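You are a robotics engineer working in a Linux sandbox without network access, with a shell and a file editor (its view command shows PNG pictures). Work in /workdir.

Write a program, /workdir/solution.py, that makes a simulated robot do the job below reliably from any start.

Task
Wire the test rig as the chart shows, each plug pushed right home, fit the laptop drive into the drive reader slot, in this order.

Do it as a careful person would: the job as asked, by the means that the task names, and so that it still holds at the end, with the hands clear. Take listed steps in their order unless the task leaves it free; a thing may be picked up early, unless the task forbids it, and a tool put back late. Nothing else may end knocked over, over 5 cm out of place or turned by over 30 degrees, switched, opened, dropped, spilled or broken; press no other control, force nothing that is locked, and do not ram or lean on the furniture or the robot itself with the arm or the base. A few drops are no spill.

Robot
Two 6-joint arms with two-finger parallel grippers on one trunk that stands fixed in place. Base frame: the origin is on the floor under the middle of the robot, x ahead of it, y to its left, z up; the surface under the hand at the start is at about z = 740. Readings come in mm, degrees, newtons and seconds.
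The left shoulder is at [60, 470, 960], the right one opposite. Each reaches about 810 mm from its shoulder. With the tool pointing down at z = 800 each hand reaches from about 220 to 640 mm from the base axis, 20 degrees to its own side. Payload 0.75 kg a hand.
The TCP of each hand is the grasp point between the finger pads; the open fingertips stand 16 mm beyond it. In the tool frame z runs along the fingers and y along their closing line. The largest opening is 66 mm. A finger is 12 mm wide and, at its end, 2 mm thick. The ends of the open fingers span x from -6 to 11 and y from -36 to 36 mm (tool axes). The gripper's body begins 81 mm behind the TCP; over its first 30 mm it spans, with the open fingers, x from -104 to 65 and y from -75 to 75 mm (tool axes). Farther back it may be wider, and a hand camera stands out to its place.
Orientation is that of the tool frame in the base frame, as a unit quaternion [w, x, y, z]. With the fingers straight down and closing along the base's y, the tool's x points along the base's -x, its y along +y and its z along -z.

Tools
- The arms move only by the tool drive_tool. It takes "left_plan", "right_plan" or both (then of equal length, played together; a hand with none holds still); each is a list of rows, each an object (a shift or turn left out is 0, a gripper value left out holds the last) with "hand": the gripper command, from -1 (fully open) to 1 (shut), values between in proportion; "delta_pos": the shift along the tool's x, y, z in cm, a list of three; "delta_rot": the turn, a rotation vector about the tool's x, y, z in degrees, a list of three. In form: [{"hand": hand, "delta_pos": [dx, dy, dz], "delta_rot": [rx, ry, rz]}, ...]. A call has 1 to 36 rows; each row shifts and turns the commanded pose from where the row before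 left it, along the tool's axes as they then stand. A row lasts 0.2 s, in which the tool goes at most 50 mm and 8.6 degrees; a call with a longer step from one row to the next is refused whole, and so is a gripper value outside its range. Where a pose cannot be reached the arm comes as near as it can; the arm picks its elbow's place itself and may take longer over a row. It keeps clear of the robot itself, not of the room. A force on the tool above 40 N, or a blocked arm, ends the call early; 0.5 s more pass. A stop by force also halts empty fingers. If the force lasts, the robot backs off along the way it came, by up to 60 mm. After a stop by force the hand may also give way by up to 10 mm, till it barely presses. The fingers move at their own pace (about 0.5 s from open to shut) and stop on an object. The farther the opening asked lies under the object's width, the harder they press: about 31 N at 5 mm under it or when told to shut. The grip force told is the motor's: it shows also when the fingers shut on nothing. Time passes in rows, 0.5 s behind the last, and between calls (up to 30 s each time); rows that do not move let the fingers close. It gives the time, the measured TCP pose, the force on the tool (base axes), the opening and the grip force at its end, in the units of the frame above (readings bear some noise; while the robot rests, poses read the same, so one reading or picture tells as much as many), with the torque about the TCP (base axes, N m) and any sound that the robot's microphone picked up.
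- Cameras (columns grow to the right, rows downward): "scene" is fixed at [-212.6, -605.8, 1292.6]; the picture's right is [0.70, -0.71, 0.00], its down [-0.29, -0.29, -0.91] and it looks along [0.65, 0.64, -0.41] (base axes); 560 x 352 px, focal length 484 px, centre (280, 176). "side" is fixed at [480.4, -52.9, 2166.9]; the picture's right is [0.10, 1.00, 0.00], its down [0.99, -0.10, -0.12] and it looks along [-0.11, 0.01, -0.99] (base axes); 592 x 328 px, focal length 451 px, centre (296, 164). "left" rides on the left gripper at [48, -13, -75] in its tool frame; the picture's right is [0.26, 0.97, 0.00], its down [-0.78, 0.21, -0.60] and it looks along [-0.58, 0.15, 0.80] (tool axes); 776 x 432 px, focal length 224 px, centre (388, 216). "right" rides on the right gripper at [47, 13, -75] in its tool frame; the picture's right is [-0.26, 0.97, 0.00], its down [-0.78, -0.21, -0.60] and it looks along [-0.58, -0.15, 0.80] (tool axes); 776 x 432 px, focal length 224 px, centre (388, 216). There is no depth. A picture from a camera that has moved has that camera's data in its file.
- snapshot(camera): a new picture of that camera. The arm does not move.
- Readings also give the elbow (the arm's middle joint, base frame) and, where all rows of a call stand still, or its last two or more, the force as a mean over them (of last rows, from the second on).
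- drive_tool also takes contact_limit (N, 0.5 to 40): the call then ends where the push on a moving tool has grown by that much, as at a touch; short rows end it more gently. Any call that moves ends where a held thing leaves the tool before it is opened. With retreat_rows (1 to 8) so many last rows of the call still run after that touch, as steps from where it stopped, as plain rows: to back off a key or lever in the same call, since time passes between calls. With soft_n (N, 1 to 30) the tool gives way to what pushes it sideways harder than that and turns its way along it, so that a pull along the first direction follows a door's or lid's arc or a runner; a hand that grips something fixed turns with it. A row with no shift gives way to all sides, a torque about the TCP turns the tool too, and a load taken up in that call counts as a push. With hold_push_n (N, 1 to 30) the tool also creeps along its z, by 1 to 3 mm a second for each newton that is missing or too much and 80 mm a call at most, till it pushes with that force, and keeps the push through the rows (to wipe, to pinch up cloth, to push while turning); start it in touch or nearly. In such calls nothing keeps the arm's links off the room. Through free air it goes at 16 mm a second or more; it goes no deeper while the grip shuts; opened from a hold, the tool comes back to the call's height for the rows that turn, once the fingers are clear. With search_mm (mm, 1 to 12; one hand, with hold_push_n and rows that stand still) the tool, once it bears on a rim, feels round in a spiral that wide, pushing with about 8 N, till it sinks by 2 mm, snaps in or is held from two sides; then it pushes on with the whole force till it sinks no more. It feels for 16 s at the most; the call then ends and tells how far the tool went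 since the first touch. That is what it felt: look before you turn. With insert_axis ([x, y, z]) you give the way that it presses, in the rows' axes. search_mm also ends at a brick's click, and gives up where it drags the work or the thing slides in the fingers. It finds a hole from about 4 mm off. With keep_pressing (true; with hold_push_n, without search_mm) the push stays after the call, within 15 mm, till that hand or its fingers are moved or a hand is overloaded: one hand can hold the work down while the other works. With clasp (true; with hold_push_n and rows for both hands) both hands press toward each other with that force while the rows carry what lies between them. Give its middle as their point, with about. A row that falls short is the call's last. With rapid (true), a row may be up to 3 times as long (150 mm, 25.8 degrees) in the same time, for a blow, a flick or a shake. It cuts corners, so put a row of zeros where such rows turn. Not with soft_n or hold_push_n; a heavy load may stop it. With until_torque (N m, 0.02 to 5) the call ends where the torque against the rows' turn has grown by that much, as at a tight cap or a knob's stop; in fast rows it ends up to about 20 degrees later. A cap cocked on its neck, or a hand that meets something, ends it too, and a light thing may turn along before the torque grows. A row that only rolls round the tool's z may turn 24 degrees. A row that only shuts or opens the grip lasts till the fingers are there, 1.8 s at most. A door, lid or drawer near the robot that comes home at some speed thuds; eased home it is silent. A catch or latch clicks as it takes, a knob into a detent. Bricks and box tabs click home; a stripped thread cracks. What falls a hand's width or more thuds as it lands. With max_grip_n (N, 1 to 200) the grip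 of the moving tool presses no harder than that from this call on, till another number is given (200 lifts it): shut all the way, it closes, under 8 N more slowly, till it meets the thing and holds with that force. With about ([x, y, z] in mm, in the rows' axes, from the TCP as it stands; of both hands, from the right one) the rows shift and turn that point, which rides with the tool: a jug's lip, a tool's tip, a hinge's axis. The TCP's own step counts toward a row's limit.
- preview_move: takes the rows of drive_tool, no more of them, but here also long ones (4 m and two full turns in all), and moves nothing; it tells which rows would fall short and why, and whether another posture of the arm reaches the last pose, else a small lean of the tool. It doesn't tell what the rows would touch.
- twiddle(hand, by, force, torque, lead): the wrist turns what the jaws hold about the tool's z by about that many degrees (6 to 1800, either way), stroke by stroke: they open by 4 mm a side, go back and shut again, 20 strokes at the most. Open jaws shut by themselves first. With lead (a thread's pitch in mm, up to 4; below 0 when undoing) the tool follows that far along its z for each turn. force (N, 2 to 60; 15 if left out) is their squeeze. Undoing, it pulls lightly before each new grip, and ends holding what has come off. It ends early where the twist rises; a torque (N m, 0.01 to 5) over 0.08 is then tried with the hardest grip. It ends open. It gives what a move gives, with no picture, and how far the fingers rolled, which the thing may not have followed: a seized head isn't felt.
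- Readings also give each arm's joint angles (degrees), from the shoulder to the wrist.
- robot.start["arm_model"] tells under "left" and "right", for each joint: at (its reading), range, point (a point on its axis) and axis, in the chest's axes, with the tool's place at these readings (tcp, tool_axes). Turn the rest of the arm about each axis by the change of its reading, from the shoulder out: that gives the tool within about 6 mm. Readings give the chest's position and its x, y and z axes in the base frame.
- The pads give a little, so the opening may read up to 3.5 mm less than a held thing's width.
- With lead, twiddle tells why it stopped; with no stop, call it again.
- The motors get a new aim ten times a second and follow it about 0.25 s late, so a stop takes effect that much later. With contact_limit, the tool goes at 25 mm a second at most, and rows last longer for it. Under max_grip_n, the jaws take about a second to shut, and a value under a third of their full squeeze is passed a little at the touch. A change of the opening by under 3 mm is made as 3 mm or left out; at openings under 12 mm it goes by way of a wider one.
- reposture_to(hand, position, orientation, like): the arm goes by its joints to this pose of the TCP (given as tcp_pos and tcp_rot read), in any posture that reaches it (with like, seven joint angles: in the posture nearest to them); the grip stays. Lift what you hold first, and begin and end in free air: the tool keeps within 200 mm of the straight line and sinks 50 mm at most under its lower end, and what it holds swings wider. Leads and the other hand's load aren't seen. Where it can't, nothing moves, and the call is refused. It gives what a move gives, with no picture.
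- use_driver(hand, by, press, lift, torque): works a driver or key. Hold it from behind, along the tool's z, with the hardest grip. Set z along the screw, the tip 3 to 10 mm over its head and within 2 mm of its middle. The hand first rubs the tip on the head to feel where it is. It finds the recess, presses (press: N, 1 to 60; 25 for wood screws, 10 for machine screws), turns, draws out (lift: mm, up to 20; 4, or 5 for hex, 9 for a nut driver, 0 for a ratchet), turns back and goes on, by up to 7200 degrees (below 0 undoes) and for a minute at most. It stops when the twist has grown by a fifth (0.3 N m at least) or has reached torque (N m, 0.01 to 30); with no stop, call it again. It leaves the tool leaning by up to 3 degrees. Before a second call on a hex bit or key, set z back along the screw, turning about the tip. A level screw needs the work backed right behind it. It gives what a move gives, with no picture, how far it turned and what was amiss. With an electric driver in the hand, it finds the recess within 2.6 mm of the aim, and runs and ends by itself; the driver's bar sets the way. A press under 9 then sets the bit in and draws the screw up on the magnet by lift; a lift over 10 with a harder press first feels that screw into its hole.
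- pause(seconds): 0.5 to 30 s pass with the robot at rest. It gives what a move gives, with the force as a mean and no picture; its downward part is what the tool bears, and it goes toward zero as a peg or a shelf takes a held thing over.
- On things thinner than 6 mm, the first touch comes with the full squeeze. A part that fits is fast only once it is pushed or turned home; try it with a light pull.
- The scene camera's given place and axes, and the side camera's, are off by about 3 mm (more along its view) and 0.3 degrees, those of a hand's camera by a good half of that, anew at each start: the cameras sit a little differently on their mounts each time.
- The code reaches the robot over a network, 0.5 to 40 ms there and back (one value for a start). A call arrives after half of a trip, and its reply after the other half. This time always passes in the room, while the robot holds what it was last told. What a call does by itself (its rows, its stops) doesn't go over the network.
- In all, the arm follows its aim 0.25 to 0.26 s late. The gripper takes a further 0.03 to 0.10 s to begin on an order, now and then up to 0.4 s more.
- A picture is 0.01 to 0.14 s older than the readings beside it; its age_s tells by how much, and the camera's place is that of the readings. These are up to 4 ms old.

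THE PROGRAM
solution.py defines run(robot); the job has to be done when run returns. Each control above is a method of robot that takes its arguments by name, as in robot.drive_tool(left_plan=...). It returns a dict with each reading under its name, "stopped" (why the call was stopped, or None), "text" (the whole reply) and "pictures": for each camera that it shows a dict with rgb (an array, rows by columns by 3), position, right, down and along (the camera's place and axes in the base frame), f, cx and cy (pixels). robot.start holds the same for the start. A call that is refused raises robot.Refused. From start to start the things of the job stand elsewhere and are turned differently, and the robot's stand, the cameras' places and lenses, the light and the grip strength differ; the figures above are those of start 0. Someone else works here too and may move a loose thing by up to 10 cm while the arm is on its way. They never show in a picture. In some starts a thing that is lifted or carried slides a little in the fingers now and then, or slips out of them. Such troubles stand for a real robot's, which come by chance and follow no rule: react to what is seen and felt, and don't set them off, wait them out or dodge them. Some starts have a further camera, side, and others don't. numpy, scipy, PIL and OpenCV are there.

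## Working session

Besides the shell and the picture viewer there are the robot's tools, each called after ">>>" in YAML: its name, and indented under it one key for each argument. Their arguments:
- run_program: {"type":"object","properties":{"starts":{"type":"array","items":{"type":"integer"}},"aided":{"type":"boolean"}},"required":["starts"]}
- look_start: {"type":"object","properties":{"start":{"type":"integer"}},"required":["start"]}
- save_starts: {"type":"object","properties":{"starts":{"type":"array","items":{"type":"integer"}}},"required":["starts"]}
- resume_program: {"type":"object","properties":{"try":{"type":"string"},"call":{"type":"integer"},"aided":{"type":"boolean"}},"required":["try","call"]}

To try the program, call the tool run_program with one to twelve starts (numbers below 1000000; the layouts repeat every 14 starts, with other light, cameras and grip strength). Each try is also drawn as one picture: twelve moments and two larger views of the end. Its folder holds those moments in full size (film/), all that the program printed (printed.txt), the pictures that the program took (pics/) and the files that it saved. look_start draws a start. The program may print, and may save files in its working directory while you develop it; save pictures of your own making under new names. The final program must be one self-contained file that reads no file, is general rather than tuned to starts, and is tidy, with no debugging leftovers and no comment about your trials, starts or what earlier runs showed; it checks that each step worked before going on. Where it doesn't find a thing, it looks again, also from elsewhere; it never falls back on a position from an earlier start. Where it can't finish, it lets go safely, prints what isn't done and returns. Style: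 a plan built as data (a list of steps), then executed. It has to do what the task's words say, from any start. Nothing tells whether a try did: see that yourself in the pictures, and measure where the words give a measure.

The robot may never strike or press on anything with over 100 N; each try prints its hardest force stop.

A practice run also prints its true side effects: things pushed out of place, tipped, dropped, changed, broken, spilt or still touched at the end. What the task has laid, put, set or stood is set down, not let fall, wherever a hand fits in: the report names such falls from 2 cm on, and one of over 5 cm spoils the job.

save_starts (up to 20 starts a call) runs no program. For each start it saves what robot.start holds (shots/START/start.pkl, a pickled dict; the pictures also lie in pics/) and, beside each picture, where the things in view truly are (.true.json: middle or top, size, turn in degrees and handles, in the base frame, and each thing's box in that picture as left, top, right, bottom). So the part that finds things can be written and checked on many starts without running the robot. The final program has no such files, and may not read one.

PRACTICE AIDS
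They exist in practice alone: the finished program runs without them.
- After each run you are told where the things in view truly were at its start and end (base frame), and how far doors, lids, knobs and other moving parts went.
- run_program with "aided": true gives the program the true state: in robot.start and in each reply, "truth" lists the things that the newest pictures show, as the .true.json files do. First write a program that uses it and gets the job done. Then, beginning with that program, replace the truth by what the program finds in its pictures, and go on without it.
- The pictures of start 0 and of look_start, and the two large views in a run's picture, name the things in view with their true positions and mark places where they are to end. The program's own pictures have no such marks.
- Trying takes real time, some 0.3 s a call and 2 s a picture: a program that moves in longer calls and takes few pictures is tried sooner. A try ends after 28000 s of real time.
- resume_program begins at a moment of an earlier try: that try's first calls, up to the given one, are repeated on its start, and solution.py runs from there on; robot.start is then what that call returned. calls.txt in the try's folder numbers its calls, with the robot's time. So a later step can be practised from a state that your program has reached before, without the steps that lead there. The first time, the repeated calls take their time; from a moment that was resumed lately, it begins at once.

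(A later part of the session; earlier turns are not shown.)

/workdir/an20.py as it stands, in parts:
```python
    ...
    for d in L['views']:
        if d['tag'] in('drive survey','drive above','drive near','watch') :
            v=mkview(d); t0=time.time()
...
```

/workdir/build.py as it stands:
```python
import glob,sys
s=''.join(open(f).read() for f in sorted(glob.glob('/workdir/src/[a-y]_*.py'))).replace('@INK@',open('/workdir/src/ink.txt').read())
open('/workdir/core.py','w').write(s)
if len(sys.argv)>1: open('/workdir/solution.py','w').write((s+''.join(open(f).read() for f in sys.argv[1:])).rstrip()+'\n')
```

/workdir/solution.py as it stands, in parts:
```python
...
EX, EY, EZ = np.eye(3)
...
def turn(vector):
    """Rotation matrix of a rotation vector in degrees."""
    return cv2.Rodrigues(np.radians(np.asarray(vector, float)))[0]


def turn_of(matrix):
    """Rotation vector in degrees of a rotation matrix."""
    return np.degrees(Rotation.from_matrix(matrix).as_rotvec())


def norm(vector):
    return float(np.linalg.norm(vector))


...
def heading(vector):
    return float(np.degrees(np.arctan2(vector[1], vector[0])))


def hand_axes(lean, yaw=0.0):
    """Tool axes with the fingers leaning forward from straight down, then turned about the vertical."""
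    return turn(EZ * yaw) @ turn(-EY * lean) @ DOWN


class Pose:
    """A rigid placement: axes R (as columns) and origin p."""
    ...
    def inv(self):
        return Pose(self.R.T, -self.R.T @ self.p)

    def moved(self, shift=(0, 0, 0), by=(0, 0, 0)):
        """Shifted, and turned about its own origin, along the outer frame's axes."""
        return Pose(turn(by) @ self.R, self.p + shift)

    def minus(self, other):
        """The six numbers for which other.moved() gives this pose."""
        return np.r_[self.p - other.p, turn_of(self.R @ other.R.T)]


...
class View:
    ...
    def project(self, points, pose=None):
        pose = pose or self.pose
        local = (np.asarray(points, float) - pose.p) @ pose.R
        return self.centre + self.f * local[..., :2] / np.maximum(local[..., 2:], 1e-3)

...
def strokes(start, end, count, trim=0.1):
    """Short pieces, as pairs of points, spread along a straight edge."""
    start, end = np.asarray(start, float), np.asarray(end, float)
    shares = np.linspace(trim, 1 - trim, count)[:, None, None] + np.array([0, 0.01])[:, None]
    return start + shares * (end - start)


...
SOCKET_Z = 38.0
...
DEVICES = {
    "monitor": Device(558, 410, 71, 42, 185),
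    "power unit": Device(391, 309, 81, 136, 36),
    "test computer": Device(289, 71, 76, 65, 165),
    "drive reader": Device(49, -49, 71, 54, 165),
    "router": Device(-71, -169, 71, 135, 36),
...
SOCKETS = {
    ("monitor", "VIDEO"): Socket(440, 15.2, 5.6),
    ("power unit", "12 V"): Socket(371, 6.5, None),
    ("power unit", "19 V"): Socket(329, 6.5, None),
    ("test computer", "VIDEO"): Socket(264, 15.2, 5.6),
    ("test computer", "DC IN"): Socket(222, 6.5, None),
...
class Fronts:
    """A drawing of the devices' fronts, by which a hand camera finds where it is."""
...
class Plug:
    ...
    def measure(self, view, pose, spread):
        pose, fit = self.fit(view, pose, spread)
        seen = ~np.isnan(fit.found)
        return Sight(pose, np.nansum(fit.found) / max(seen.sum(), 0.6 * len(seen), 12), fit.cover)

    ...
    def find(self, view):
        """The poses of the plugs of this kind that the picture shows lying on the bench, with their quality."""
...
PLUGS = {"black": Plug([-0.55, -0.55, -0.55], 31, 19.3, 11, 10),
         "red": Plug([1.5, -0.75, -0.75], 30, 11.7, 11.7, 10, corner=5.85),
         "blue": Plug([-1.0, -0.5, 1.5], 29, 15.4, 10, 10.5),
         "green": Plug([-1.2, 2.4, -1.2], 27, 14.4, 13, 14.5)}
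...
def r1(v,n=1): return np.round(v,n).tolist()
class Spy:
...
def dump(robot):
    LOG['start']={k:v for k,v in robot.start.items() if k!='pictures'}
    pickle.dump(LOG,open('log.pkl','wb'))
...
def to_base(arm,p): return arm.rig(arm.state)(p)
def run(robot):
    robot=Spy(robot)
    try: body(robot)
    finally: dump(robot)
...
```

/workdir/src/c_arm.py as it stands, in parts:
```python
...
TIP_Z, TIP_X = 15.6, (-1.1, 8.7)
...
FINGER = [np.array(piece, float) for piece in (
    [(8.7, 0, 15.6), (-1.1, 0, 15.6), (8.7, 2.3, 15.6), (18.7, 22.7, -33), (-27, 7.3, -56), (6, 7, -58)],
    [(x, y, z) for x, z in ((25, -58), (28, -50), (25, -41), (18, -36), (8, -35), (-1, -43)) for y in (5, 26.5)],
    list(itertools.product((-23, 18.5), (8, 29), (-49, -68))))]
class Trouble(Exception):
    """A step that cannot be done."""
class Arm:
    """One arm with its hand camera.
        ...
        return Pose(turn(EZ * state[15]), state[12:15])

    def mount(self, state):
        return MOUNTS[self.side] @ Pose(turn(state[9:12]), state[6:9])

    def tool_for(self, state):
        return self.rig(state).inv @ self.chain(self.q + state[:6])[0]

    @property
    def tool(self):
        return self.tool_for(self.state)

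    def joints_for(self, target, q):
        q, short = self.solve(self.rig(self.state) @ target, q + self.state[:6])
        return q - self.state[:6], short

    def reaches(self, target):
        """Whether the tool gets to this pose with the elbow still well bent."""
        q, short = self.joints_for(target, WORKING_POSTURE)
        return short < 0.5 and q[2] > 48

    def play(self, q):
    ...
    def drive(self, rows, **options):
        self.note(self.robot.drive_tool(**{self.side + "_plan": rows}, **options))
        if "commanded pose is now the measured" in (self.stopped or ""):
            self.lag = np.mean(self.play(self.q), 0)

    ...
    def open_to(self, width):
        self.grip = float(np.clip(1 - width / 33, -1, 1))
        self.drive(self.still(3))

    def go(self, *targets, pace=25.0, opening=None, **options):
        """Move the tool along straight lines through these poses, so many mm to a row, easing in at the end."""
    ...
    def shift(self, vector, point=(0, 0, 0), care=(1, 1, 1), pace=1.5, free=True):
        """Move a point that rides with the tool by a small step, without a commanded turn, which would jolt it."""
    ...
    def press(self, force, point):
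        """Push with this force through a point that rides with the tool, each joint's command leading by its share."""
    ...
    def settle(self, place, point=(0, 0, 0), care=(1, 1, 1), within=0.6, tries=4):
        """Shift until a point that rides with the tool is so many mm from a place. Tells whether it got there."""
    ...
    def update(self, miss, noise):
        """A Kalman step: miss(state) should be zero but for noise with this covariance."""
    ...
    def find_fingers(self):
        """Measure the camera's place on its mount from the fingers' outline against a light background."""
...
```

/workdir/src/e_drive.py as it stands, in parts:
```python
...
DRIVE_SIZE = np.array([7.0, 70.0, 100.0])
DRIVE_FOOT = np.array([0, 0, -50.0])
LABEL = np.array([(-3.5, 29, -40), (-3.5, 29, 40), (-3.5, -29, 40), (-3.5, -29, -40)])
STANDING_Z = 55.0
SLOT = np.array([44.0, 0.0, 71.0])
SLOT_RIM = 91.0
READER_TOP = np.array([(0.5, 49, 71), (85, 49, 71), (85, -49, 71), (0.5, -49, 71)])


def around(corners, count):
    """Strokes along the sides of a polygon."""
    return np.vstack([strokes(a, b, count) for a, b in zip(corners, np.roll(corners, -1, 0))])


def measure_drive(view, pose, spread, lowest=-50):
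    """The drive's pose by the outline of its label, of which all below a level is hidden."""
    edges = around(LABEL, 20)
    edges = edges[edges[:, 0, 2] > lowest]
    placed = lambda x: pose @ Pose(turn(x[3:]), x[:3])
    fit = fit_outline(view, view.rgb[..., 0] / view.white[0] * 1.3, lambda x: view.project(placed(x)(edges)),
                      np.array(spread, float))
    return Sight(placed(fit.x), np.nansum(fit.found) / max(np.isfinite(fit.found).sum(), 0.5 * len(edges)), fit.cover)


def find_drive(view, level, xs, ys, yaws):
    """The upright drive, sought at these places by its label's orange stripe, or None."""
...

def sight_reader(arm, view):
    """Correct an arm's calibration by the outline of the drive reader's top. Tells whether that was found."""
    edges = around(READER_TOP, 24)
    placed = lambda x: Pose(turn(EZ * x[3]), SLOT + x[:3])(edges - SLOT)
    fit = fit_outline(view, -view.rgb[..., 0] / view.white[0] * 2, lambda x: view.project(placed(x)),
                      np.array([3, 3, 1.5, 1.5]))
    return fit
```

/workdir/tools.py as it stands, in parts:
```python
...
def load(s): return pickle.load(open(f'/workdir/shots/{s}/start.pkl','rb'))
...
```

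```bash
cd /workdir && python - <<'E'
s=open('src/e_drive.py').read()
s=s[:s.index('def sight_reader')].rstrip()+'\n\n\n'
s=s.replace("READER_TOP = np.array([(0.5, 49, 71), (85, 49, 71), (85, -49, 71), (0.5, -49, 71)])\n","")
s=s.replace('''def around(corners, count):
    """Strokes along the sides of a polygon."""
    return np.vstack([strokes(a, b, count) for a, b in zip(corners, np.roll(corners, -1, 0))])


''','').replace("edges = around(LABEL, 20)","edges = np.vstack([strokes(a, b, 20) for a, b in zip(LABEL, np.roll(LABEL, -1, 0))])")
open('src/e_drive.py','w').write(s)
E
cat > src/f_job.py <<'E'
# ------------------------------------------------------------------------------------------------ the job

CHART = {"black": [("monitor", "VIDEO"), ("test computer", "VIDEO")],
         "red": [("power unit", "19 V"), ("test computer", "DC IN")],
         "blue": [("test computer", "USB 3"), ("drive reader", "DATA")],
         "green": [("test computer", "LAN"), ("router", "LAN")]}
COLOUR = {name: colour for colour, names in CHART.items() for name in names}
HAND_BODY = np.array([point for xs, ys, zs in (((-15, 20), range(-75, 76, 10), (-81, -100)),
                                               ((35, 65), (-35, 0, 35), (-68, -110)),
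                                               ((-104, -70), (-20, 20), (-106,)))
                      for point in itertools.product(xs, ys, zs)], float)
CARRY_Z = 75.0
PEG_OFFSETS = [(0, 0), (0, 0), (1.3, 0), (-1.3, 0), (0, 1.3), (0, -1.3), (1.5, 1.5), (-1.5, -1.5), (-1.5, 1.5), (1.5, -1.5)]

Grasp = namedtuple("Grasp", "arm hold")
Step = namedtuple("Step", "aim action arguments")


def level(pose, z):
    """The pose laid level at this height."""
    return Pose(turn(EZ * heading(pose.R[:, 0])), [*pose.p[:2], z])


def socket_pose(name):
    return Pose(p=[0, SOCKETS[name].y, SOCKET_Z])


def plug_hold(plug, lean, depth):
    """The tool's pose in a plug's frame: the fingertips so far behind its front, and just off the bench."""
    axes = hand_axes(lean)
    middle, heel = axes @ [np.mean(TIP_X), 0, TIP_Z], axes @ [TIP_X[1], 0, TIP_Z]
    return Pose(axes, [-depth - middle[0], 0, 1.2 - plug.height / 2 - heel[2]])


def overview(y):
    return Pose(hand_axes(15), [-140, y, 190])


class Job:
    """The robot at the rig, with what it knows of the plugs and the drive."""

    def __init__(self, robot):
        self.fronts = Fronts()
        self.left, self.right = Arm(robot, "left"), Arm(robot, "right")
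        self.at_work = set()
        self.lying = {}
        self.wired = set()
        self.drive = None
        self.holding = None

    # ------------------------------------------------------------------------------------------ getting about

    def move(self, arm, *targets, **options):
        arm.go(*targets, **options)
        if arm.stopped:
            raise Trouble(arm.stopped)

    def look(self, arm, tag=""):
        arm.robot.tag = tag  # dbg
        return arm.look(self.fronts)

    def rise(self, arm, height):
        """The way up from where the tool is, a little away from the fronts."""
        tool = arm.tool
        return [tool.moved([-8, 0, height - tool.p[2]])] if tool.p[2] < height - 5 else []

    def travel(self, arm, target, **options):
        """Take an empty hand to a pose, over the top of everything, after the other has made room."""
        for other in self.at_work - {arm}:
            self.park(other)
        self.at_work.add(arm)
        height = 135.0 if min(arm.tool.p[1], target.p[1]) < -90 else 85.0
        over = [target.moved(EZ * (height - target.p[2]))] if target.p[2] < height - 5 else []
        self.move(arm, *self.rise(arm, height), *over, target, **options)

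    def park(self, arm):
        self.move(arm, *self.rise(arm, 140), Pose(hand_axes(35), [-130, arm.middle + arm.sign * 330, 230]))
        self.at_work.discard(arm)

    def nearest_arm(self, y):
        return self.left if y > self.left.middle else self.right

    def clearance(self, tool, opening):
        """How far the hand stays from the devices, the wired plugs and the drive."""
        fingers = np.linspace(FINGER[0][:2], [FINGER[0][3], FINGER[0][4]], 12).reshape(-1, 3)
        fingers = np.vstack([fingers, *FINGER[1:]]) + EY * opening / 2
        points = tool(np.vstack([fingers, fingers * [1, -1, 1], HAND_BODY]))
        boxes = [(Pose(), (0, device.right, 0), (90, device.left, device.top)) for device in DEVICES.values()]
        boxes += [(Pose(), (42, DEVICES["monitor"].right - 5, 0), (90, DEVICES["monitor"].left + 5, 150))]
        boxes += [(socket_pose(name), (-42, -PLUGS[COLOUR[name]].width / 2, -SOCKET_Z), (0, PLUGS[COLOUR[name]].width / 2, 6))
                  for name in self.wired]
        if self.drive:
            boxes += [(self.drive, -DRIVE_SIZE / 2 - 8, DRIVE_SIZE / 2 + 5), (self.drive, (-27, -48, -55), (27, 48, -26))]
        return min(np.maximum(low - frame.inv(points), frame.inv(points) - high).max(1).min() for frame, low, high in boxes)

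    # ------------------------------------------------------------------------------------------------ looking

    def calibrate(self):
        """Let each arm measure its camera against its fingers, and itself against the fronts."""
        for arm in (self.left, self.right):
            self.move(arm, Pose(hand_axes(72), [-110, arm.middle + arm.sign * 230, 330]), opening=66)
        for arm in (self.right, self.left):
            for lean in (64, 80, 56):
                if arm.find_fingers():
                    break
                self.move(arm, Pose(hand_axes(lean), arm.tool.p))
            for lean, y, z in ((50, 230, 130), (40, 160, 150), (50, 290, 150), (45, 200, 110)):
                self.travel(arm, Pose(hand_axes(lean), [-80, arm.middle + arm.sign * y, z]))
                if self.look(arm, "cal").located:
                    break
            else:
                raise Trouble("the devices' fronts were not found")
            self.travel(arm, Pose(hand_axes(35), [-80, arm.middle + arm.sign * 100, 90]))
            self.look(arm, "cal")

    def loose_plugs(self, view, colour):
        """The plugs of a lead that lie on the bench in this picture."""
        plug, sockets = PLUGS[colour], [SOCKETS[name].y for name in CHART[colour]]
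        wired = [view.project(plug.middle(socket_pose(name))) for name in self.wired if COLOUR[name] == colour]
        return [sight for sight in plug.find(view) if min(sockets) - 200 < sight.pose.p[1] < max(sockets) + 260
                and all(norm(view.project(plug.middle(sight.pose)) - pixel) > 14 for pixel in wired)]

    def survey(self):
        """Look along the bench for all the plugs and the drive."""
        sights = {colour: [] for colour in CHART}
        for y in (500, 400, 290, 170, 50, -70):
            arm = self.nearest_arm(y)
            self.travel(arm, overview(y), opening=66)
            view = self.look(arm, "survey")
            for colour, seen in sights.items():
                seen += [(sight.quality - abs(sight.pose.p[1] - y) / 1000, sight.pose) for sight in self.loose_plugs(view, colour)]
        for colour, seen in sights.items():
            plug, best = PLUGS[colour], []
            for _, pose in sorted(seen, key=lambda entry: -entry[0]):
                if len(best) < 2 and all(norm(plug.middle(pose) - plug.middle(other)) > 25 for other in best):
                    best.append(pose)
            if len(best) == 2:
                self.lying.update(zip(CHART[colour], sorted(best, key=lambda pose: -pose.p[1])))
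        self.seek_drive()
        log("survey", {COLOUR[n] + str(SOCKETS[n].y): r1(p.p[:2], 0) + [round(heading(p.R[:, 0]))] for n, p in self.lying.items()}, r1(self.drive.p), round(heading(self.drive.R[:, 0])))  # dbg

    def seek_plug(self, name):
        """Find the plug for this socket: first where it last lay, then all along the bench."""
        plug, socket = PLUGS[COLOUR[name]], socket_pose(name)
        last = self.lying.get(name, socket.moved([-50, 0, 0]))
        for aside in (0, 60, -60, 140, -140, 230, -230):
            y = float(np.clip(last.p[1] + aside, -150, 560))
            arm = self.nearest_arm(socket.p[1])
            arm = arm if arm.reaches(overview(y)) else self.nearest_arm(y)
            self.travel(arm, overview(y), opening=66)
            sights = self.loose_plugs(self.look(arm, COLOUR[name] + " seek"), COLOUR[name])
            other = [self.lying[twin] for twin in CHART[COLOUR[name]] if twin != name and twin in self.lying]
            if other and aside in (0, 60, -60):
                sights = [sight for sight in sights if norm(sight.pose.p - other[0].p) > 20]
            if sights:
                best = max(sights, key=lambda sight: sight.quality - norm(sight.pose.p - last.p) / 400)
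                self.lying[name] = best.pose
                return best.pose
        raise Trouble("its plug was not found")

    def seek_drive(self):
        """Find the drive, standing in its holder."""
        for x, y, yaw in ((-150, -160, -15), (-160, -100, -35), (-140, -240, 0), (-120, -40, -50), (-190, -200, -10)):
            self.travel(self.right, Pose(hand_axes(15, yaw), [x, y, 200]), opening=66)
            sight = find_drive(self.look(self.right, "drive seek"), STANDING_Z, np.arange(-210, 40, 3.0),
                               np.arange(-340, -50, 3.0), range(-110, 61, 10))
            if sight:
                self.drive = level(sight.pose, STANDING_Z)
                return
        raise Trouble("the drive was not found")

    # ------------------------------------------------------------------------------------------------- wiring

    def wiring_order(self):
        """The order of the sockets in which the fewest loose plugs come to lie under a cable that is wired."""
        names = list(COLOUR)
        covers = np.zeros((len(names), len(names)))
        for (i, first), (j, later) in itertools.permutations(enumerate(names), 2):
            if later in self.lying:
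                x, y, _ = PLUGS[COLOUR[later]].middle(self.lying[later])
                covers[i, j] = np.exp(-((y - SOCKETS[first].y) / 30) ** 2) * np.interp(x, [-140, -75, -50], [0.7, 1, 5])
        orders = np.array(list(itertools.permutations(range(len(names)))))
        ranks = np.argsort(orders, 1)
        sides = np.array([self.nearest_arm(SOCKETS[name].y).sign for name in names])[orders]
        cost = ((ranks[:, :, None] < ranks[:, None, :]) * covers).sum((1, 2)) + 0.02 * (np.diff(sides) != 0).sum(1)
        log("order cost", cost.min())  # dbg
        return [names[k] for k in orders[np.argmin(cost)]]

    def choose_grasp(self, plug, lying, goal, variant):
        """The arm and hold that reach both places with the most room, or None."""
        options = []
        usual = (13, 18, 10, 22)[variant % 4]
        for arm, lean, depth in itertools.product((self.left, self.right), (25, 15, 35, 6), (13, 18, 10, 22)):
            hold = plug_hold(plug, lean, depth)
            room = min(self.clearance(lying @ hold, plug.width + 9), self.clearance(goal @ hold, plug.width + 9))
            cost = abs(lean - 24) / 10 + (depth != usual) + 1.5 * max(3 - room, 0) - arm.sign * (goal.p[1] - arm.middle) / 1000
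            options.append((cost, Grasp(arm, hold)))
        for cost, (arm, hold) in sorted(options, key=lambda option: option[0]):
            if all(arm.reaches((place @ hold).moved(EZ * up)) for place in (lying, goal) for up in (0, 50)):
                log(" grasp", arm.side, "cost %.1f" % cost, r1(hold.p), round(np.degrees(np.arcsin(hold.R[0, 2]))))  # dbg
                return Grasp(arm, hold)
        return None

    def pick_plug(self, name, arm, hold):
        """Take the plug off the bench. The fingers come down shut and then spread, to push cables aside."""
        plug = PLUGS[COLOUR[name]]
        lying = level(self.lying[name], plug.height / 2)
        self.travel(arm, (lying @ hold).moved([-5, 0, 50]), opening=plug.width + 25)
        view = self.look(arm, COLOUR[name] + " above")
        sight = plug.measure(view, lying, (3, 3, 0.5, 3, 2, 4))
        log(" above", r1((lying.inv @ sight.pose).minus(Pose())), "%.2f" % sight.quality)  # dbg
        if sight.quality < 0.65:
            raise Trouble("its plug is not where it was")
        lying = level(sight.pose, plug.height / 2)
        arm.open_to(0)
        self.move(arm, (lying @ hold).moved(EZ * (plug.height + 2.5)), pace=10)
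        arm.open_to(plug.width + 10)
        sight = plug.measure(self.look(arm, COLOUR[name] + " near"), lying, (1.5, 1.5, 0.2, 2, 1, 3))
        log(" near", r1((lying.inv @ sight.pose).minus(Pose())), "%.2f" % sight.quality)  # dbg
        if sight.quality < 0.55:
            raise Trouble("its plug has moved")
        self.lying[name] = lying = level(sight.pose, plug.height / 2)
        arm.settle((lying @ hold).p, care=(0.4, 0.6, 1), within=0.7)
        log(" down", r1(arm.tool.minus(lying @ hold)), end="")  # dbg
        arm.open_to(0)
        sight = plug.measure(self.look(arm, COLOUR[name] + " gripped"), lying, (1.5, 1.5, 0.15, 1, 0.7, 2))
        log(" grip", arm.opening, r1((hold @ arm.tool.inv @ sight.pose).minus(Pose())), "%.2f" % sight.quality)  # dbg
        if not -2.2 < arm.opening - plug.width < 0.6 or sight.quality < 0.5:
            raise Trouble("the fingers did not close on its plug alone")
        self.holding = Held(arm, plug, arm.tool.inv @ sight.pose, arm.opening)

    def carry(self, *places, **options):
        """Take the held thing through these poses of its own."""
        held = self.holding
        held.arm.go(*(place @ held.pose.inv for place in places), **options)
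        if held.arm.opening < held.opening - 2:
            self.holding = None
            raise Trouble("it slipped out of the fingers")
        if held.arm.stopped:
            raise Trouble(held.arm.stopped)

    def check_hold(self, view):
        """Measure the held plug again, and take the new pose if it has slid in the fingers."""
        held = self.holding
        plug, expected = held.thing, held.arm.tool @ held.pose
        same = plug.measure(view, expected, (0.3, 0.3, 0.15, 0.3, 0.3, 0.3))
        slid = plug.measure(view, expected, (3, 0.3, 2, 0.5, 8, 0.5))
        change = (expected.inv @ slid.pose).minus(Pose())
        log("  hold %.2f %.2f" % (same.quality, slid.quality), r1(change), "" if view.located else "NL", end="")  # dbg
        if slid.quality > max(same.quality + 0.1, 0.6) and max(norm(change[:3]), norm(change[3:]) / 2) > 1.3:
            held.pose = held.arm.tool.inv @ slid.pose
            log(" SLID", end="")  # dbg
            return False
        return True

    def push_home(self, socket, offset):
        """One go at the socket: line the nose up, then press ever harder. Tells whether the plug went home."""
        held = self.holding
        arm, plug = held.arm, held.thing
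        aim = socket.moved([0, *offset])
        for _ in range(3):
            self.carry(aim.moved([-40 - plug.nose, 0, 6]), aim.moved([-24 - plug.nose, 0, 2]))
            if self.check_hold(self.look(arm, "pre")):
                break
        nose = held.pose(EX * plug.nose)
        for x in (-14, -9, -5, -2, 0.5):
            arm.shift(aim([x, 0, 0.1 * max(-x - 5, 0)]) - arm.tool(nose), nose, (0.3, 1, 1), free=x < 0)
            if x == -9 and not self.check_hold(self.look(arm, "close")):
                return False
            if x == -2: log("\n  at", offset, r1(arm.tool(nose) - socket.p), r1(turn_of((arm.tool @ held.pose).R)), end="")  # dbg
        home = False
        for force in (6, 10, 14, 18, 22, 26, 30):
            arm.press(EX * force, nose)
            depth = arm.tool(nose)[0]
            home = "snap" in str(arm.reply.get("heard")) and depth > plug.nose - 4
            log("", force, r1(arm.tool(nose) - socket.p), arm.reply.get("heard") or "", "STOP" if arm.stopped else "", end="")  # dbg
            if home or arm.stopped or force >= 14 and depth < 2.5:
                break
        log()  # dbg
        home = home or depth > plug.nose - 0.8
        arm.press(EX * 0.1, nose)
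        if not home:
            self.carry(aim.moved([-20 - plug.nose, 0, 0]), pace=4)
        return home

    def release(self, width):
        """Open the fingers and take the hand up and back."""
        arm, self.holding = self.holding.arm, None
        arm.open_to(width)
        self.move(arm, arm.tool.moved([-8, 0, 25]), arm.tool.moved([-20, 0, 55]))

    def bring_over(self, place):
        """Lift the held plug clear of the cables and take it over a place."""
        now = self.holding.arm.tool @ self.holding.pose
        self.carry(now.moved([-8, 0, CARRY_Z - now.p[2]]), place.moved(EZ * (CARRY_Z - place.p[2])))

    def lay_down(self, place):
        plug = self.holding.thing
        self.bring_over(place)
        self.carry(place.moved(EZ * 1.5), pace=12)
        self.release(plug.width + 12)

    def wire(self, name, attempt):
        """Put the chart's plug into this socket."""
        plug, socket = PLUGS[COLOUR[name]], socket_pose(name)
        lying = level(self.seek_plug(name), plug.height / 2)
        log("==", COLOUR[name], socket.p[1], r1(lying.p[:2]), round(heading(lying.R[:, 0])), "t=%d" % self.left.robot.t)  # dbg
        grasp = self.choose_grasp(plug, lying, socket, attempt)
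        if grasp is None:
            between = Pose(p=[-90, self.left.middle, plug.height / 2])
            grasp = self.choose_grasp(plug, lying, between, attempt)
            if grasp is None:
                raise Trouble("its plug lies out of reach")
            self.pick_plug(name, *grasp)
            self.lay_down(between)
            self.lying[name] = between
            grasp = self.choose_grasp(plug, level(self.seek_plug(name), plug.height / 2), socket, attempt)
            if grasp is None:
                raise Trouble("its plug lies out of reach")
        self.pick_plug(name, *grasp)
        self.bring_over(socket.moved([-65, 0, 0]))
        self.lying[name] = socket.moved([-60, 0, 0])
        if not any(self.push_home(socket, offset) for offset in PEG_OFFSETS):
            raise Trouble("its plug would not go in")
        self.wired.add(name)
        del self.lying[name]
        self.release(plug.width + 12)

    def check_wiring(self):
        for name in sorted(self.wired, key=lambda name: -SOCKETS[name].y):
            plug, socket = PLUGS[COLOUR[name]], socket_pose(name)
            arm = self.nearest_arm(socket.p[1])
            self.travel(arm, Pose(hand_axes(10), socket.p + [-45, 0, 100]), opening=66)
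            view = self.look(arm, "check " + COLOUR[name])
            sight = plug.measure(view, socket, (3, 0.7, 0.5, 1, 2, 1))
            log("check", COLOUR[name], socket.p[1], r1(sight.pose.minus(socket)), "%.2f" % sight.quality, view.located)  # dbg

    # ---------------------------------------------------------------------------------------------- the drive

    def pick_drive(self):
        arm, hold = self.right, Pose(hand_axes(0, 90), [0, 0, 40])
        self.seek_drive()
        for place, spread in ((Pose(hand_axes(10, 45), [-45, 5, 100]), (3, 3, 0.5, 0.7, 0.7, 3)),
                              (hold.moved(EZ * 45), (1.5, 1.5, 0.4, 0.5, 0.5, 1.5))):
            self.travel(arm, self.drive @ place, opening=40)
            sight = measure_drive(self.look(arm, "drive above"), self.drive, spread, lowest=-15)
            log(" drive", r1((self.drive.inv @ sight.pose).minus(Pose())), "%.2f" % sight.quality)  # dbg
            if sight.quality < 0.55:
                raise Trouble("the drive is not where it was")
            self.drive = level(sight.pose, STANDING_Z)
        self.move(arm, self.drive @ hold, pace=8)
        arm.settle((self.drive @ hold).p)
        arm.open_to(0)
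        log(" grip", arm.opening)  # dbg
        if not -2.5 < arm.opening - DRIVE_SIZE[0] < 0.6:
            raise Trouble("the fingers did not close on the drive")
        self.holding = Held(arm, None, arm.tool.inv @ self.drive, arm.opening)
        self.carry(self.drive.moved(EZ * 35), pace=6)
        self.carry(self.drive.moved(EZ * 115))
        self.drive = None

    def check_drive_hold(self):
        """Measure the drive in the fingers. Tells whether it still sits as it did."""
        held = self.holding
        view = self.look(held.arm, "drive held")
        before = held.arm.tool @ held.pose
        sight = measure_drive(view, before, (0.2, 3, 1.5, 3, 0.4, 0.3))
        log(" held", r1((before.inv @ sight.pose).minus(Pose())), "%.2f" % sight.quality)  # dbg
        if sight.quality > 0.7:
            held.pose = held.arm.tool.inv @ sight.pose
        return norm(held.arm.tool(held.pose(DRIVE_FOOT)) - before(DRIVE_FOOT)) < 1.5

    def fit_drive(self, attempt):
        """Take the drive from its holder and push it down into the reader's slot."""
        self.pick_drive()
        held, seated = self.holding, Pose(p=SLOT - DRIVE_FOOT)
        arm, rim = held.arm, SLOT_RIM - SLOT[2]
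        self.check_drive_hold()
        self.carry(seated.moved(EZ * (rim + 28)))
        for offset in 2 * np.array(PEG_OFFSETS):
            aim = seated.moved([*offset, 0])
            for _ in range(3):
                self.carry(aim.moved(EZ * (rim + 20)), aim.moved(EZ * (rim + 12)))
                if self.check_drive_hold():
                    break
            foot = held.pose(DRIVE_FOOT)
            for z in (rim + 7, rim + 3, rim - 3, rim - 10, 2):
                arm.shift(aim(DRIVE_FOOT + EZ * z) - arm.tool(foot), foot, (1, 1, 0.3), free=z > rim)
                log("", r1(arm.tool(foot) - SLOT), end="")  # dbg
                if arm.stopped or arm.tool(foot)[2] > SLOT[2] + z + 5:
                    break
            else:
                for force in (8, 16, 24, 30):
                    arm.press(-EZ * force, foot)
                    log("", force, r1(arm.tool(foot) - SLOT), arm.reply.get("heard") or "", end="")  # dbg
                arm.press(-EZ * 0.1, foot)
                if arm.tool(foot)[2] < SLOT[2] + 4:
                    break
        else:
            raise Trouble("the drive would not go into the slot")
        self.holding = None
        arm.open_to(30)
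        self.move(arm, arm.tool.moved(EZ * 60), pace=12)
        self.travel(arm, Pose(hand_axes(30), [-70, 0, 220]), opening=66)
        sight = find_drive(self.look(arm, "drive check"), seated.p[2], np.arange(34, 55, 2.0), np.arange(-10, 11, 2.0), [0])
        log("\n seated", sight and (r1(sight.pose.minus(seated)), sight.quality))  # dbg

    # ----------------------------------------------------------------------------------------------- the plan

    def let_go(self):
        """After trouble: set down what is held, and take the hands up."""
        if self.holding and self.holding.thing:
            now = self.holding.arm.tool @ self.holding.pose
            self.lay_down(Pose(p=[-90, now.p[1], self.holding.thing.height / 2]))
        for arm in self.at_work:
            if not self.holding:
                arm.open_to(max(arm.opening + 8, 20))
                self.move(arm, arm.tool.moved([-8, 0, 40]))

    def clear_hands(self):
        for arm in list(self.at_work):
            self.park(arm)


class Held:
    """What a hand holds, with its pose in the tool's frame."""

    def __init__(self, arm, thing, pose, opening):
        self.arm, self.thing, self.pose, self.opening = arm, thing, pose, opening


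def run(robot):
    job = Job(robot)
    job.calibrate()
    job.survey()
    for name in job.wiring_order():
        for attempt in range(4):
            try:
                job.wire(name, attempt)
                break
            except Trouble as trouble:
                log("TROUBLE", trouble)
                job.let_go()
    job.check_wiring()
    job.fit_drive(0)
    job.clear_hands()
    log("wired", len(job.wired), "t", robot.t)

E
python - <<'E'
s=open('/workdir/src/c_arm.py').read()
s=s.replace('''    def joints_for(self''','''    @property
    def middle(self):
        """The y of the robot's middle."""
        return -self.state[13]

    def joints_for(self''')
open('/workdir/src/c_arm.py','w').write(s)
s=open('/workdir/src/x_dbg.txt').read()
s=s[:s.index('def run(robot)')]+'''def log(*a,**k): print(*a,**k)
_run=run
def run(robot):
    robot=Spy(robot)
    try: _run(robot)
    finally: dump(robot)
'''
open('/workdir/src/y_dbg.txt','w').write(s)
E
python build.py src/y_dbg.txt && python -c "import solution" && wc solution.py
```

```text
Traceback (most recent call last):
  File "<stdin>", line 10, in <module>
ValueError: substring not found
Traceback (most recent call last):
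  File "/workdir/build.py", line 4, in <module>
    if len(sys.argv)>1: open('/workdir/solution.py','w').write((s+''.join(open(f).read() for f in sys.argv[1:])).rstrip()+'\n')
                                                                  ~~~~~~~^^^^^^^^^^^^^^^^^^^^^^^^^^^^^^^^^^^^^^
  File "/workdir/build.py", line 4, in <genexpr>
    if len(sys.argv)>1: open('/workdir/solution.py','w').write((s+''.join(open(f).read() for f in sys.argv[1:])).rstrip()+'\n')
                                                                          ~~~~^^^
FileNotFoundError: [Errno 2] No such file or directory: 'src/y_dbg.txt'
```

>>> run_program:
  starts: [0]

```text
start 0: the program crashed; ended at 0 s after 0 calls; force stops 0; side effects: none; picture: runs/017_start0/film.png
truly, at the start (base frame, mm): black video lead middle [388.0, 305.0, 743.0]; black plug middle [475.0, 318.0, 745.0], turned -113.0 degrees; black plug middle [439.0, 233.0, 745.0], turned -113.0 degrees; red power lead middle [358.0, 151.0, 743.0]; red plug middle [446.0, 156.0, 746.0], turned -118.0 degrees; red plug middle [403.0, 75.0, 746.0], turned -118.0 degrees; blue usb lead middle [376.0, -166.0, 743.0]; blue plug middle [457.0, -129.0, 745.0], turned -94.0 degrees; blue plug middle [446.0, -215.0, 745.0], turned -94.0 degrees; green network lead middle [381.0, -209.0, 744.0]; green plug middle [466.0, -179.0, 746.0], turned -100.0 degrees; green plug middle [447.0, -269.0, 746.0], turned -100.0 degrees; laptop drive middle [448.0, -382.0, 795.0], turned -103.0 degrees; drive reader slot top [541.0, -195.0, 811.0], turned -90.0 degrees; drive holder middle [448.0, -382.0, 753.0], turned -103.0 degrees; wiring chart middle [696.0, 26.0, 873.0], turned -94.0 degrees
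truly, at the end (base frame, mm): black video lead middle [388.0, 305.0, 743.0]; black plug middle [475.0, 318.0, 745.0], turned -113.0 degrees; black plug middle [439.0, 233.0, 745.0], turned -113.0 degrees; red power lead middle [358.0, 151.0, 743.0]; red plug middle [446.0, 156.0, 746.0], turned -118.0 degrees; red plug middle [403.0, 75.0, 746.0], turned -118.0 degrees; blue usb lead middle [376.0, -166.0, 743.0]; blue plug middle [457.0, -129.0, 745.0], turned -94.0 degrees; blue plug middle [446.0, -215.0, 745.0], turned -94.0 degrees; green network lead middle [381.0, -209.0, 744.0]; green plug middle [466.0, -179.0, 746.0], turned -100.0 degrees; green plug middle [447.0, -269.0, 746.0], turned -100.0 degrees; laptop drive middle [448.0, -382.0, 795.0], turned -103.0 degrees; drive reader slot top [541.0, -195.0, 811.0], turned -90.0 degrees; drive holder middle [448.0, -382.0, 753.0], turned -103.0 degrees; wiring chart middle [696.0, 26.0, 873.0], turned -94.0 degrees
Traceback (most recent call last):
KeyError: 'run'
```

```bash
cd /workdir && grep -c "def middle" src/c_arm.py; python - <<'E'
s=open('/workdir/src/x_dbg.txt').read()
s=s+'''def log(*a,**k): print(*a,**k)
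_run=run
def run(robot):
    robot=Spy(robot)
    try: _run(robot)
    finally: dump(robot)
'''
open('/workdir/src/y_dbg.txt','w').write(s)
E
cat > build.py <<'E'
import glob,sys
s=''.join(open(f).read() for f in sorted(glob.glob('/workdir/src/[a-y]_*.py'))).replace('@INK@',open('/workdir/src/ink.txt').read())
open('/workdir/core.py','w').write(s)
if len(sys.argv)>1:
    t=(s+''.join(open(f).read() for f in sys.argv[1:])).rstrip()+'\n'
    compile(t,'solution.py','exec'); open('/workdir/solution.py','w').write(t)
E
python build.py src/y_dbg.txt && python - <<'E'
import solution as S, pickle, numpy as np, time
from tools import *
class R: start=load(0); Refused=Exception
J=S.Job(R())
for a in (J.left,J.right): a.state[12:15]=[497.5,-195,740]
J.drive=S.Pose(S.turn(S.EZ*-28),[-91,-199,55])
t=time.time()
for col,(x,y,h),name in (('green',(-10,-116,11),('router','LAN')),('black',(-8,506,-23),('monitor','VIDEO')),('black',(-53,423,34),('test computer','VIDEO')),('red',(-100,250,-70),('test computer','DC IN'))):
    p=S.PLUGS[col]; J.choose_grasp(p,S.Pose(S.turn(S.EZ*h),[x,y,p.height/2]),S.socket_pose(name),0)
print(time.time()-t)
print([(y,J.nearest_arm(y).reaches(S.overview(y))) for y in (560,500,400,290,200,190,170,50,-70,-150)])
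t=time.time(); print(J.wiring_order(),time.time()-t)
E
```

```text
1
 grasp right cost 0.6 [-13.4, 0.0, 12.0] 15
 grasp left cost -0.1 [-16.1, 0.0, 13.5] 25
 grasp left cost 0.0 [-16.1, 0.0, 13.5] 25
 grasp left cost 0.1 [-16.1, 0.0, 13.2] 25
0.08309316635131836
[(560, np.True_), (500, np.True_), (400, np.True_), (290, np.True_), (200, np.True_), (190, np.True_), (170, np.True_), (50, np.True_), (-70, np.True_), (-150, np.True_)]
order cost 0.02
[('monitor', 'VIDEO'), ('test computer', 'VIDEO'), ('power unit', '19 V'), ('test computer', 'DC IN'), ('test computer', 'USB 3'), ('drive reader', 'DATA'), ('test computer', 'LAN'), ('router', 'LAN')] 0.03216266632080078
```

>>> run_program:
  starts: [0]

```text
start 0: the program ran to its end; ended at 577 s after 360 calls; force stops 1, the hardest at 40 N; side effects: none; picture: runs/018_start0/film.png
truly, at the start (base frame, mm): black video lead middle [388.0, 305.0, 743.0]; black plug middle [475.0, 318.0, 745.0], turned -113.0 degrees; black plug middle [439.0, 233.0, 745.0], turned -113.0 degrees; red power lead middle [358.0, 151.0, 743.0]; red plug middle [446.0, 156.0, 746.0], turned -118.0 degrees; red plug middle [403.0, 75.0, 746.0], turned -118.0 degrees; blue usb lead middle [376.0, -166.0, 743.0]; blue plug middle [457.0, -129.0, 745.0], turned -94.0 degrees; blue plug middle [446.0, -215.0, 745.0], turned -94.0 degrees; green network lead middle [381.0, -209.0, 744.0]; green plug middle [466.0, -179.0, 746.0], turned -100.0 degrees; green plug middle [447.0, -269.0, 746.0], turned -100.0 degrees; laptop drive middle [448.0, -382.0, 795.0], turned -103.0 degrees; drive reader slot top [541.0, -195.0, 811.0], turned -90.0 degrees; drive holder middle [448.0, -382.0, 753.0], turned -103.0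 degrees; wiring chart middle [696.0, 26.0, 873.0], turned -94.0 degrees
truly, at the end (base frame, mm): black video lead middle [415.0, 157.0, 771.0]; black plug middle [483.0, 245.0, 778.0], turned -90.0 degrees; black plug middle [482.0, 70.0, 778.0], turned -92.0 degrees; red power lead middle [409.0, 81.0, 769.0]; red plug middle [484.0, 134.0, 778.0], turned -90.0 degrees; red plug middle [484.0, 27.0, 778.0], turned -91.0 degrees; blue usb lead middle [412.0, -126.0, 768.0]; blue plug middle [483.0, -57.0, 778.0], turned -90.0 degrees; blue plug middle [483.0, -195.0, 778.0], turned -90.0 degrees; green network lead middle [419.0, -195.0, 773.0]; green plug middle [486.0, -100.0, 778.0], turned -89.0 degrees; green plug middle [486.0, -291.0, 778.0], turned -91.0 degrees; laptop drive middle [541.0, -196.0, 861.0], turned -90.0 degrees; drive reader slot top [541.0, -195.0, 811.0], turned -90.0 degrees; drive holder middle [448.0, -382.0, 753.0], turned -103.0 degrees; battery shell middle [346.0, -545.0, 747.0], turned -2.0 degrees
   hold 0.79 0.81 [-0.4, 0.0, 0.3, 0.0, -0.0, -0.1] 
  at (0, 0) [-2.2, 0.2, 0.1] [0.3, -0.3, -0.1] 6 [4.6, -1.0, 0.1]   10 [8.4, -0.7, 0.1]   14 [10.1, -0.7, 0.2]   18 [10.9, -0.8, -0.3]   22 [11.4, -0.7, -0.4]   26 [12.1, -0.5, -0.4]  STOP
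  hold 0.74 0.74 [-0.8, 0.1, 0.3, 0.1, 1.4, 0.1]   hold 0.81 0.79 [-0.5, 0.1, 0.1, 0.1, 0.9, 0.2] 
  at (1.3, 0) [-3.1, 2.2, 0.7] [0.4, -0.1, -0.1] 6 [5.1, -0.6, 0.1]   10 [8.4, -0.7, 0.2]   14 [9.6, -0.9, 0.2]   18 [10.8, -0.9, -0.0]   22 [13.7, -1.2, 0.1] snap 
== green -96.0 [-60.7, -36.6] -29 t=399
 grasp right cost -0.2 [-16.1, 0.0, 12.5] 25
 above [-0.4, -0.4, 0.0, -0.5, -0.1, -0.6] 1.00
 near [-0.1, -0.3, -0.0, -2.6, 0.0, -0.8] 0.88
 down [0.4, 0.4, -0.1, 1.0, -1.0, 0.9] grip 14.1 [0.8, -0.7, 0.3, -1.3, -0.3, -1.7] 0.70
  hold 0.71 0.71 [-1.3, 0.2, 0.9, 0.1, 1.1, -0.1]   hold 0.67 0.74 [-1.4, 0.2, 1.1, 0.2, 0.5, -0.1] 
  at (0, 0) [-2.3, -0.4, -0.1] [0.5, -0.3, 0.1] 6 [3.0, 0.3, 1.0]   10 [4.2, -0.1, 0.1]   14 [6.8, -0.6, 0.3]   18 [9.9, -0.8, 0.2]   22 [13.9, -0.6, 0.4] snap 
== blue 0.0 [-46.3, -8.5] -32 t=444
 grasp right cost -0.1 [-16.1, 0.0, 14.0] 25
 above [-0.7, -0.6, 0.5, 1.4, -1.0, -0.4] 0.96
 near [0.3, -0.2, -0.1, -2.3, -0.3, -0.7] 0.91
 down [0.4, 0.0, -0.1, -0.3, 0.1, 0.5] grip 14.8 [-0.0, -0.8, 0.2, 0.2, -0.4, -1.0] 0.84
  hold 0.89 0.89 [-0.5, 0.2, 0.3, -0.0, 1.0, -0.2]   hold 0.89 0.89 [-0.6, 0.3, 0.5, 0.0, 0.7, -0.0] 
  at (0, 0) [-2.1, -0.1, -0.4] [0.3, 0.1, 0.0] 6 [1.6, -0.2, 0.2]   10 [3.0, -0.9, 0.0]   14 [5.2, -0.8, 0.0]   18 [6.4, -0.7, -0.2]   22 [10.5, -1.2, -0.2] snap 
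check black 440.0 [1.7, -0.7, 0.4, -0.9, 1.2, 0.0] 0.73 True
check red 329.0 [0.8, 0.0, -0.4, 0.3, -0.7, 0.1] 1.00 True
check black 264.0 [2.1, 0.4, 0.2, -0.1, 0.7, -2.0] 0.65 True
check red 222.0 [0.9, 0.1, -0.2, 0.1, -0.1, -0.6] 1.00 True
check blue 138.0 [-0.4, -0.3, 0.4, 0.9, 0.1, 0.2] 1.00 True
check green 96.0 [-1.1, -0.4, 0.2, 0.6, 0.5, 1.0] 1.00 True
check blue 0.0 [-0.2, 0.1, 0.4, 1.2, 0.1, -0.3] 1.00 True
check green -96.0 [-0.6, 0.2, 0.0, 0.9, -0.1, -1.1] 1.00 True
 drive [-0.9, 1.4, -0.4, 0.1, -0.2, -0.4] 1.00
 drive [-1.6, 0.3, 0.1, -0.1, 0.2, 0.5] 0.94
 grip 5.9
 held [-0.4, -2.0, -1.7, 0.7, 0.1, -0.1] 0.88
 held [-0.1, -0.2, -0.7, 0.3, -0.2, 0.1] 0.93
 [-1.3, -0.8, 29.0] [2.1, 1.3, 24.0] [-0.3, 0.3, 15.9] [-0.1, -0.2, 10.3] [-0.3, -0.4, 3.4] 8 [-2.1, -1.9, -2.1]  16 [-1.7, -2.1, -2.5]  24 [-1.6, -1.8, -3.2]  30 [-2.3, -1.9, -4.8] 
 seated ([2.1, -1.0, 0.4, -0.1, 0.2, 0.2], np.float64(1.0))
wired 8 t 577.1
```

```bash
cd /workdir && head -52 runs/018_start0/printed.txt
```

```text
survey {'black440': [-9.0, 506.0, -23], 'black264': [-45.0, 422.0, -23], 'red329': [-39.0, 344.0, -27], 'red222': [-82.0, 262.0, -28], 'blue138': [-27.0, 65.0, -5], 'blue0': [-38.0, -21.0, -3], 'green96': [-20.0, 14.0, -10], 'green-96': [-40.0, -76.0, -10]} [-48.8, -188.1, 55.0] -13
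order cost 0.026728985395852323
== red 222.0 [-82.0, 262.5] -28 t=62
 grasp left cost 0.1 [-16.1, 0.0, 13.2] 25
 above [0.1, -0.1, 0.3, 0.1, -0.9, -0.3] 1.00
 near [-0.4, -0.2, 0.6, 1.0, 0.1, 0.2] 1.00
 down [-0.3, 1.2, -0.3, -1.1, -1.2, 0.3] grip 10.6 [0.9, 0.8, 0.0, 0.4, 1.7, 1.5] 0.56
  hold 0.60 0.83 [-0.1, -0.5, 1.9, 0.0, -3.2, -0.9]  SLID  hold 0.83 0.85 [0.1, -0.2, -0.0, 0.0, -0.4, -0.5]   hold 0.83 0.85 [-0.1, -0.1, 0.2, 0.0, -0.4, -0.3] 
  at (0, 0) [-1.8, -0.1, 0.2] [-0.3, 0.1, -0.1] 6 [1.8, -0.0, 0.7]   10 [4.2, 0.2, 0.6]   14 [4.6, 0.3, 0.8]   18 [6.3, 0.2, 0.7]   22 [7.6, 0.2, 0.6]   26 [11.4, 0.4, 1.0] snap 
== red 329.0 [-43.1, 344.9] 19 t=112
 grasp left cost -0.0 [-16.1, 0.0, 13.2] 25
 above [-0.4, -0.1, 0.6, -0.5, 0.0, -0.4] 1.00
 near [-0.4, 0.2, 0.6, 1.5, 0.4, -0.1] 1.00
 down [-0.5, -0.7, -0.3, -0.2, -0.1, 0.3] grip 10.6 [0.9, -0.1, 0.5, 0.3, 0.1, -0.1] 0.83
  hold 0.83 0.85 [0.6, 0.1, -0.0, -0.0, -1.2, -0.1]   hold 0.85 0.85 [0.1, 0.1, 0.4, -0.0, -0.8, -0.0] 
  at (0, 0) [-2.4, -0.2, -0.4] [-0.1, 0.2, -0.4] 6 [1.1, -0.1, 0.6]   10 [2.9, -0.1, 0.6]   14 [3.6, -0.3, 0.6]   18 [5.9, -0.3, 0.5]   22 [10.2, 0.1, 0.5] snap 
== black 264.0 [-44.9, 421.6] -23 t=155
 grasp left cost 0.0 [-16.1, 0.0, 13.5] 25
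 above [-0.6, -0.1, 0.4, -0.5, -0.5, 0.0] 1.00
 near [0.2, 0.4, 0.3, 0.5, 0.2, 0.3] 0.99
 down [0.4, 1.1, 0.2, -0.3, -1.7, 0.1] grip 18.8 [1.0, 0.1, -0.4, -0.2, 1.3, -0.2] 0.98
  hold 0.98 0.96 [-0.6, 0.1, 0.4, 0.1, 0.8, 0.3]   hold 0.92 0.92 [-0.7, 0.1, 0.5, 0.1, 0.7, 0.4] 
  at (0, 0) [-2.0, -0.1, 0.1] [0.1, 0.2, 0.2] 6 [1.3, 2.2, -0.1]   10 [1.4, 2.2, -0.1]   14 [1.6, 2.2, -0.1]  
  hold 1.00 1.00 [-0.8, -0.0, 0.5, 0.1, 1.0, 0.3]   hold 0.92 0.92 [-0.9, 0.1, 0.5, 0.1, 1.0, 0.5] 
  at (0, 0) [-1.7, -0.6, 0.9] [-0.1, 0.2, -0.1] 6 [1.9, 1.4, -0.3]   10 [2.9, 0.7, -0.1]   14 [3.7, 0.8, -0.1]   18 [5.4, 0.5, -0.1]   22 [9.4, 0.3, -0.2] snap 
== black 440.0 [-81.0, 407.3] 40 t=222
 grasp left cost -0.1 [-16.1, 0.0, 13.5] 25
 above [-0.2, 0.2, 0.4, -0.2, 0.9, 0.4] 1.00
 near [0.6, 0.3, -0.2, 1.4, -0.5, 0.1] 1.00
 down [-0.2, -0.3, -0.1, 0.4, 0.1, 0.4] grip 18.8 [0.7, 0.0, -0.0, 0.0, -0.6, -0.8] 0.88
  hold 0.98 0.98 [-0.5, -0.1, 0.3, -0.1, 0.8, 0.4] NL  hold 0.90 0.90 [-0.4, -0.0, 0.3, -0.0, 0.7, 0.6] NL
  at (0, 0) [-2.0, -0.1, -0.0] [-0.6, -0.2, -0.3] 6 [1.7, 0.5, 0.1]   10 [3.7, -0.2, 0.2]   14 [5.1, -0.5, 0.0]   18 [7.5, -0.7, 0.3]   22 [10.4, -0.9, 0.1] snap 
== blue 138.0 [-26.9, 65.0] -5 t=269
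 grasp right cost 0.0 [-16.1, 0.0, 14.0] 25
 above [-0.7, 0.3, 0.5, 0.1, -0.3, 0.8] 1.00
 near [0.3, -0.0, 0.0, -0.8, 0.1, -0.0] 1.00
 down [0.3, -0.1, -0.4, 0.1, 0.1, -0.0] grip 14.8 [-0.2, -0.2, 0.3, 0.2, -0.3, -0.0] 0.82
  hold 0.91 0.91 [-0.2, -0.0, 0.1, -0.1, 0.5, -0.2]   hold 0.87 0.89 [-0.4, -0.1, 0.3, -0.1, 0.3, -0.3] 
  at (0, 0) [-1.7, 0.5, -0.1] [-0.0, 0.3, 0.1] 6 [1.9, -1.5, -0.0]   10 [2.4, -1.3, 0.0]   14 [3.4, -0.8, -0.2]   18 [5.0, -0.5, -0.2]   22 [6.8, -0.6, -0.1]   26 [10.4, -0.8, -0.2] snap 
== green 96.0 [-20.2, 14.3] -11 t=313
 grasp right cost -0.0 [-16.1, 0.0, 12.5] 25
 above [-1.0, -0.4, 0.5, 0.3, -0.6, -0.7] 1.00
 near [0.3, -0.1, 0.0, -0.7, -0.5, -0.2] 0.95
 down [1.1, 0.4, -0.1, -0.0, -0.5, 0.3] grip 13.9 [-0.2, -0.5, 0.1, -0.2, -0.3, -0.5] 0.81
  hold 0.81 0.79 [-0.8, 0.1, 0.4, -0.1, 1.0, -0.2]   hold 0.81 0.81 [-0.4, -0.0, 0.3, -0.0, 0.1, -0.2] 
  at (0, 0) [-2.6, -0.3, 0.1] [-0.1, 0.2, -0.2] 6 [2.2, 1.7, -1.3]   10 [2.3, 2.0, -1.4]   14 [2.5, 2.0, -1.5]  
  hold 0.76 0.76 [-0.7, 0.2, 0.4, -0.0, 1.2, 0.0]   hold 0.79 0.81 [-0.4, 0.0, 0.3, 0.0, -0.0, -0.1] 
  at (0, 0) [-2.2, 0.2, 0.1] [0.3, -0.3, -0.1] 6 [4.6, -1.0, 0.1]   10 [8.4, -0.7, 0.1]   14 [10.1, -0.7, 0.2]   18 [10.9, -0.8, -0.3]   22 [11.4, -0.7, -0.4]   26 [12.1, -0.5, -0.4]  STOP
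  hold 0.74 0.74 [-0.8, 0.1, 0.3, 0.1, 1.4, 0.1]   hold 0.81 0.79 [-0.5, 0.1, 0.1, 0.1, 0.9, 0.2] 
  at (1.3, 0) [-3.1, 2.2, 0.7] [0.4, -0.1, -0.1] 6 [5.1, -0.6, 0.1]   10 [8.4, -0.7, 0.2]   14 [9.6, -0.9, 0.2]   18 [10.8, -0.9, -0.0]   22 [13.7, -1.2, 0.1] snap 
== green -96.0 [-60.7, -36.6] -29 t=399
 grasp right cost -0.2 [-16.1, 0.0, 12.5] 25
```

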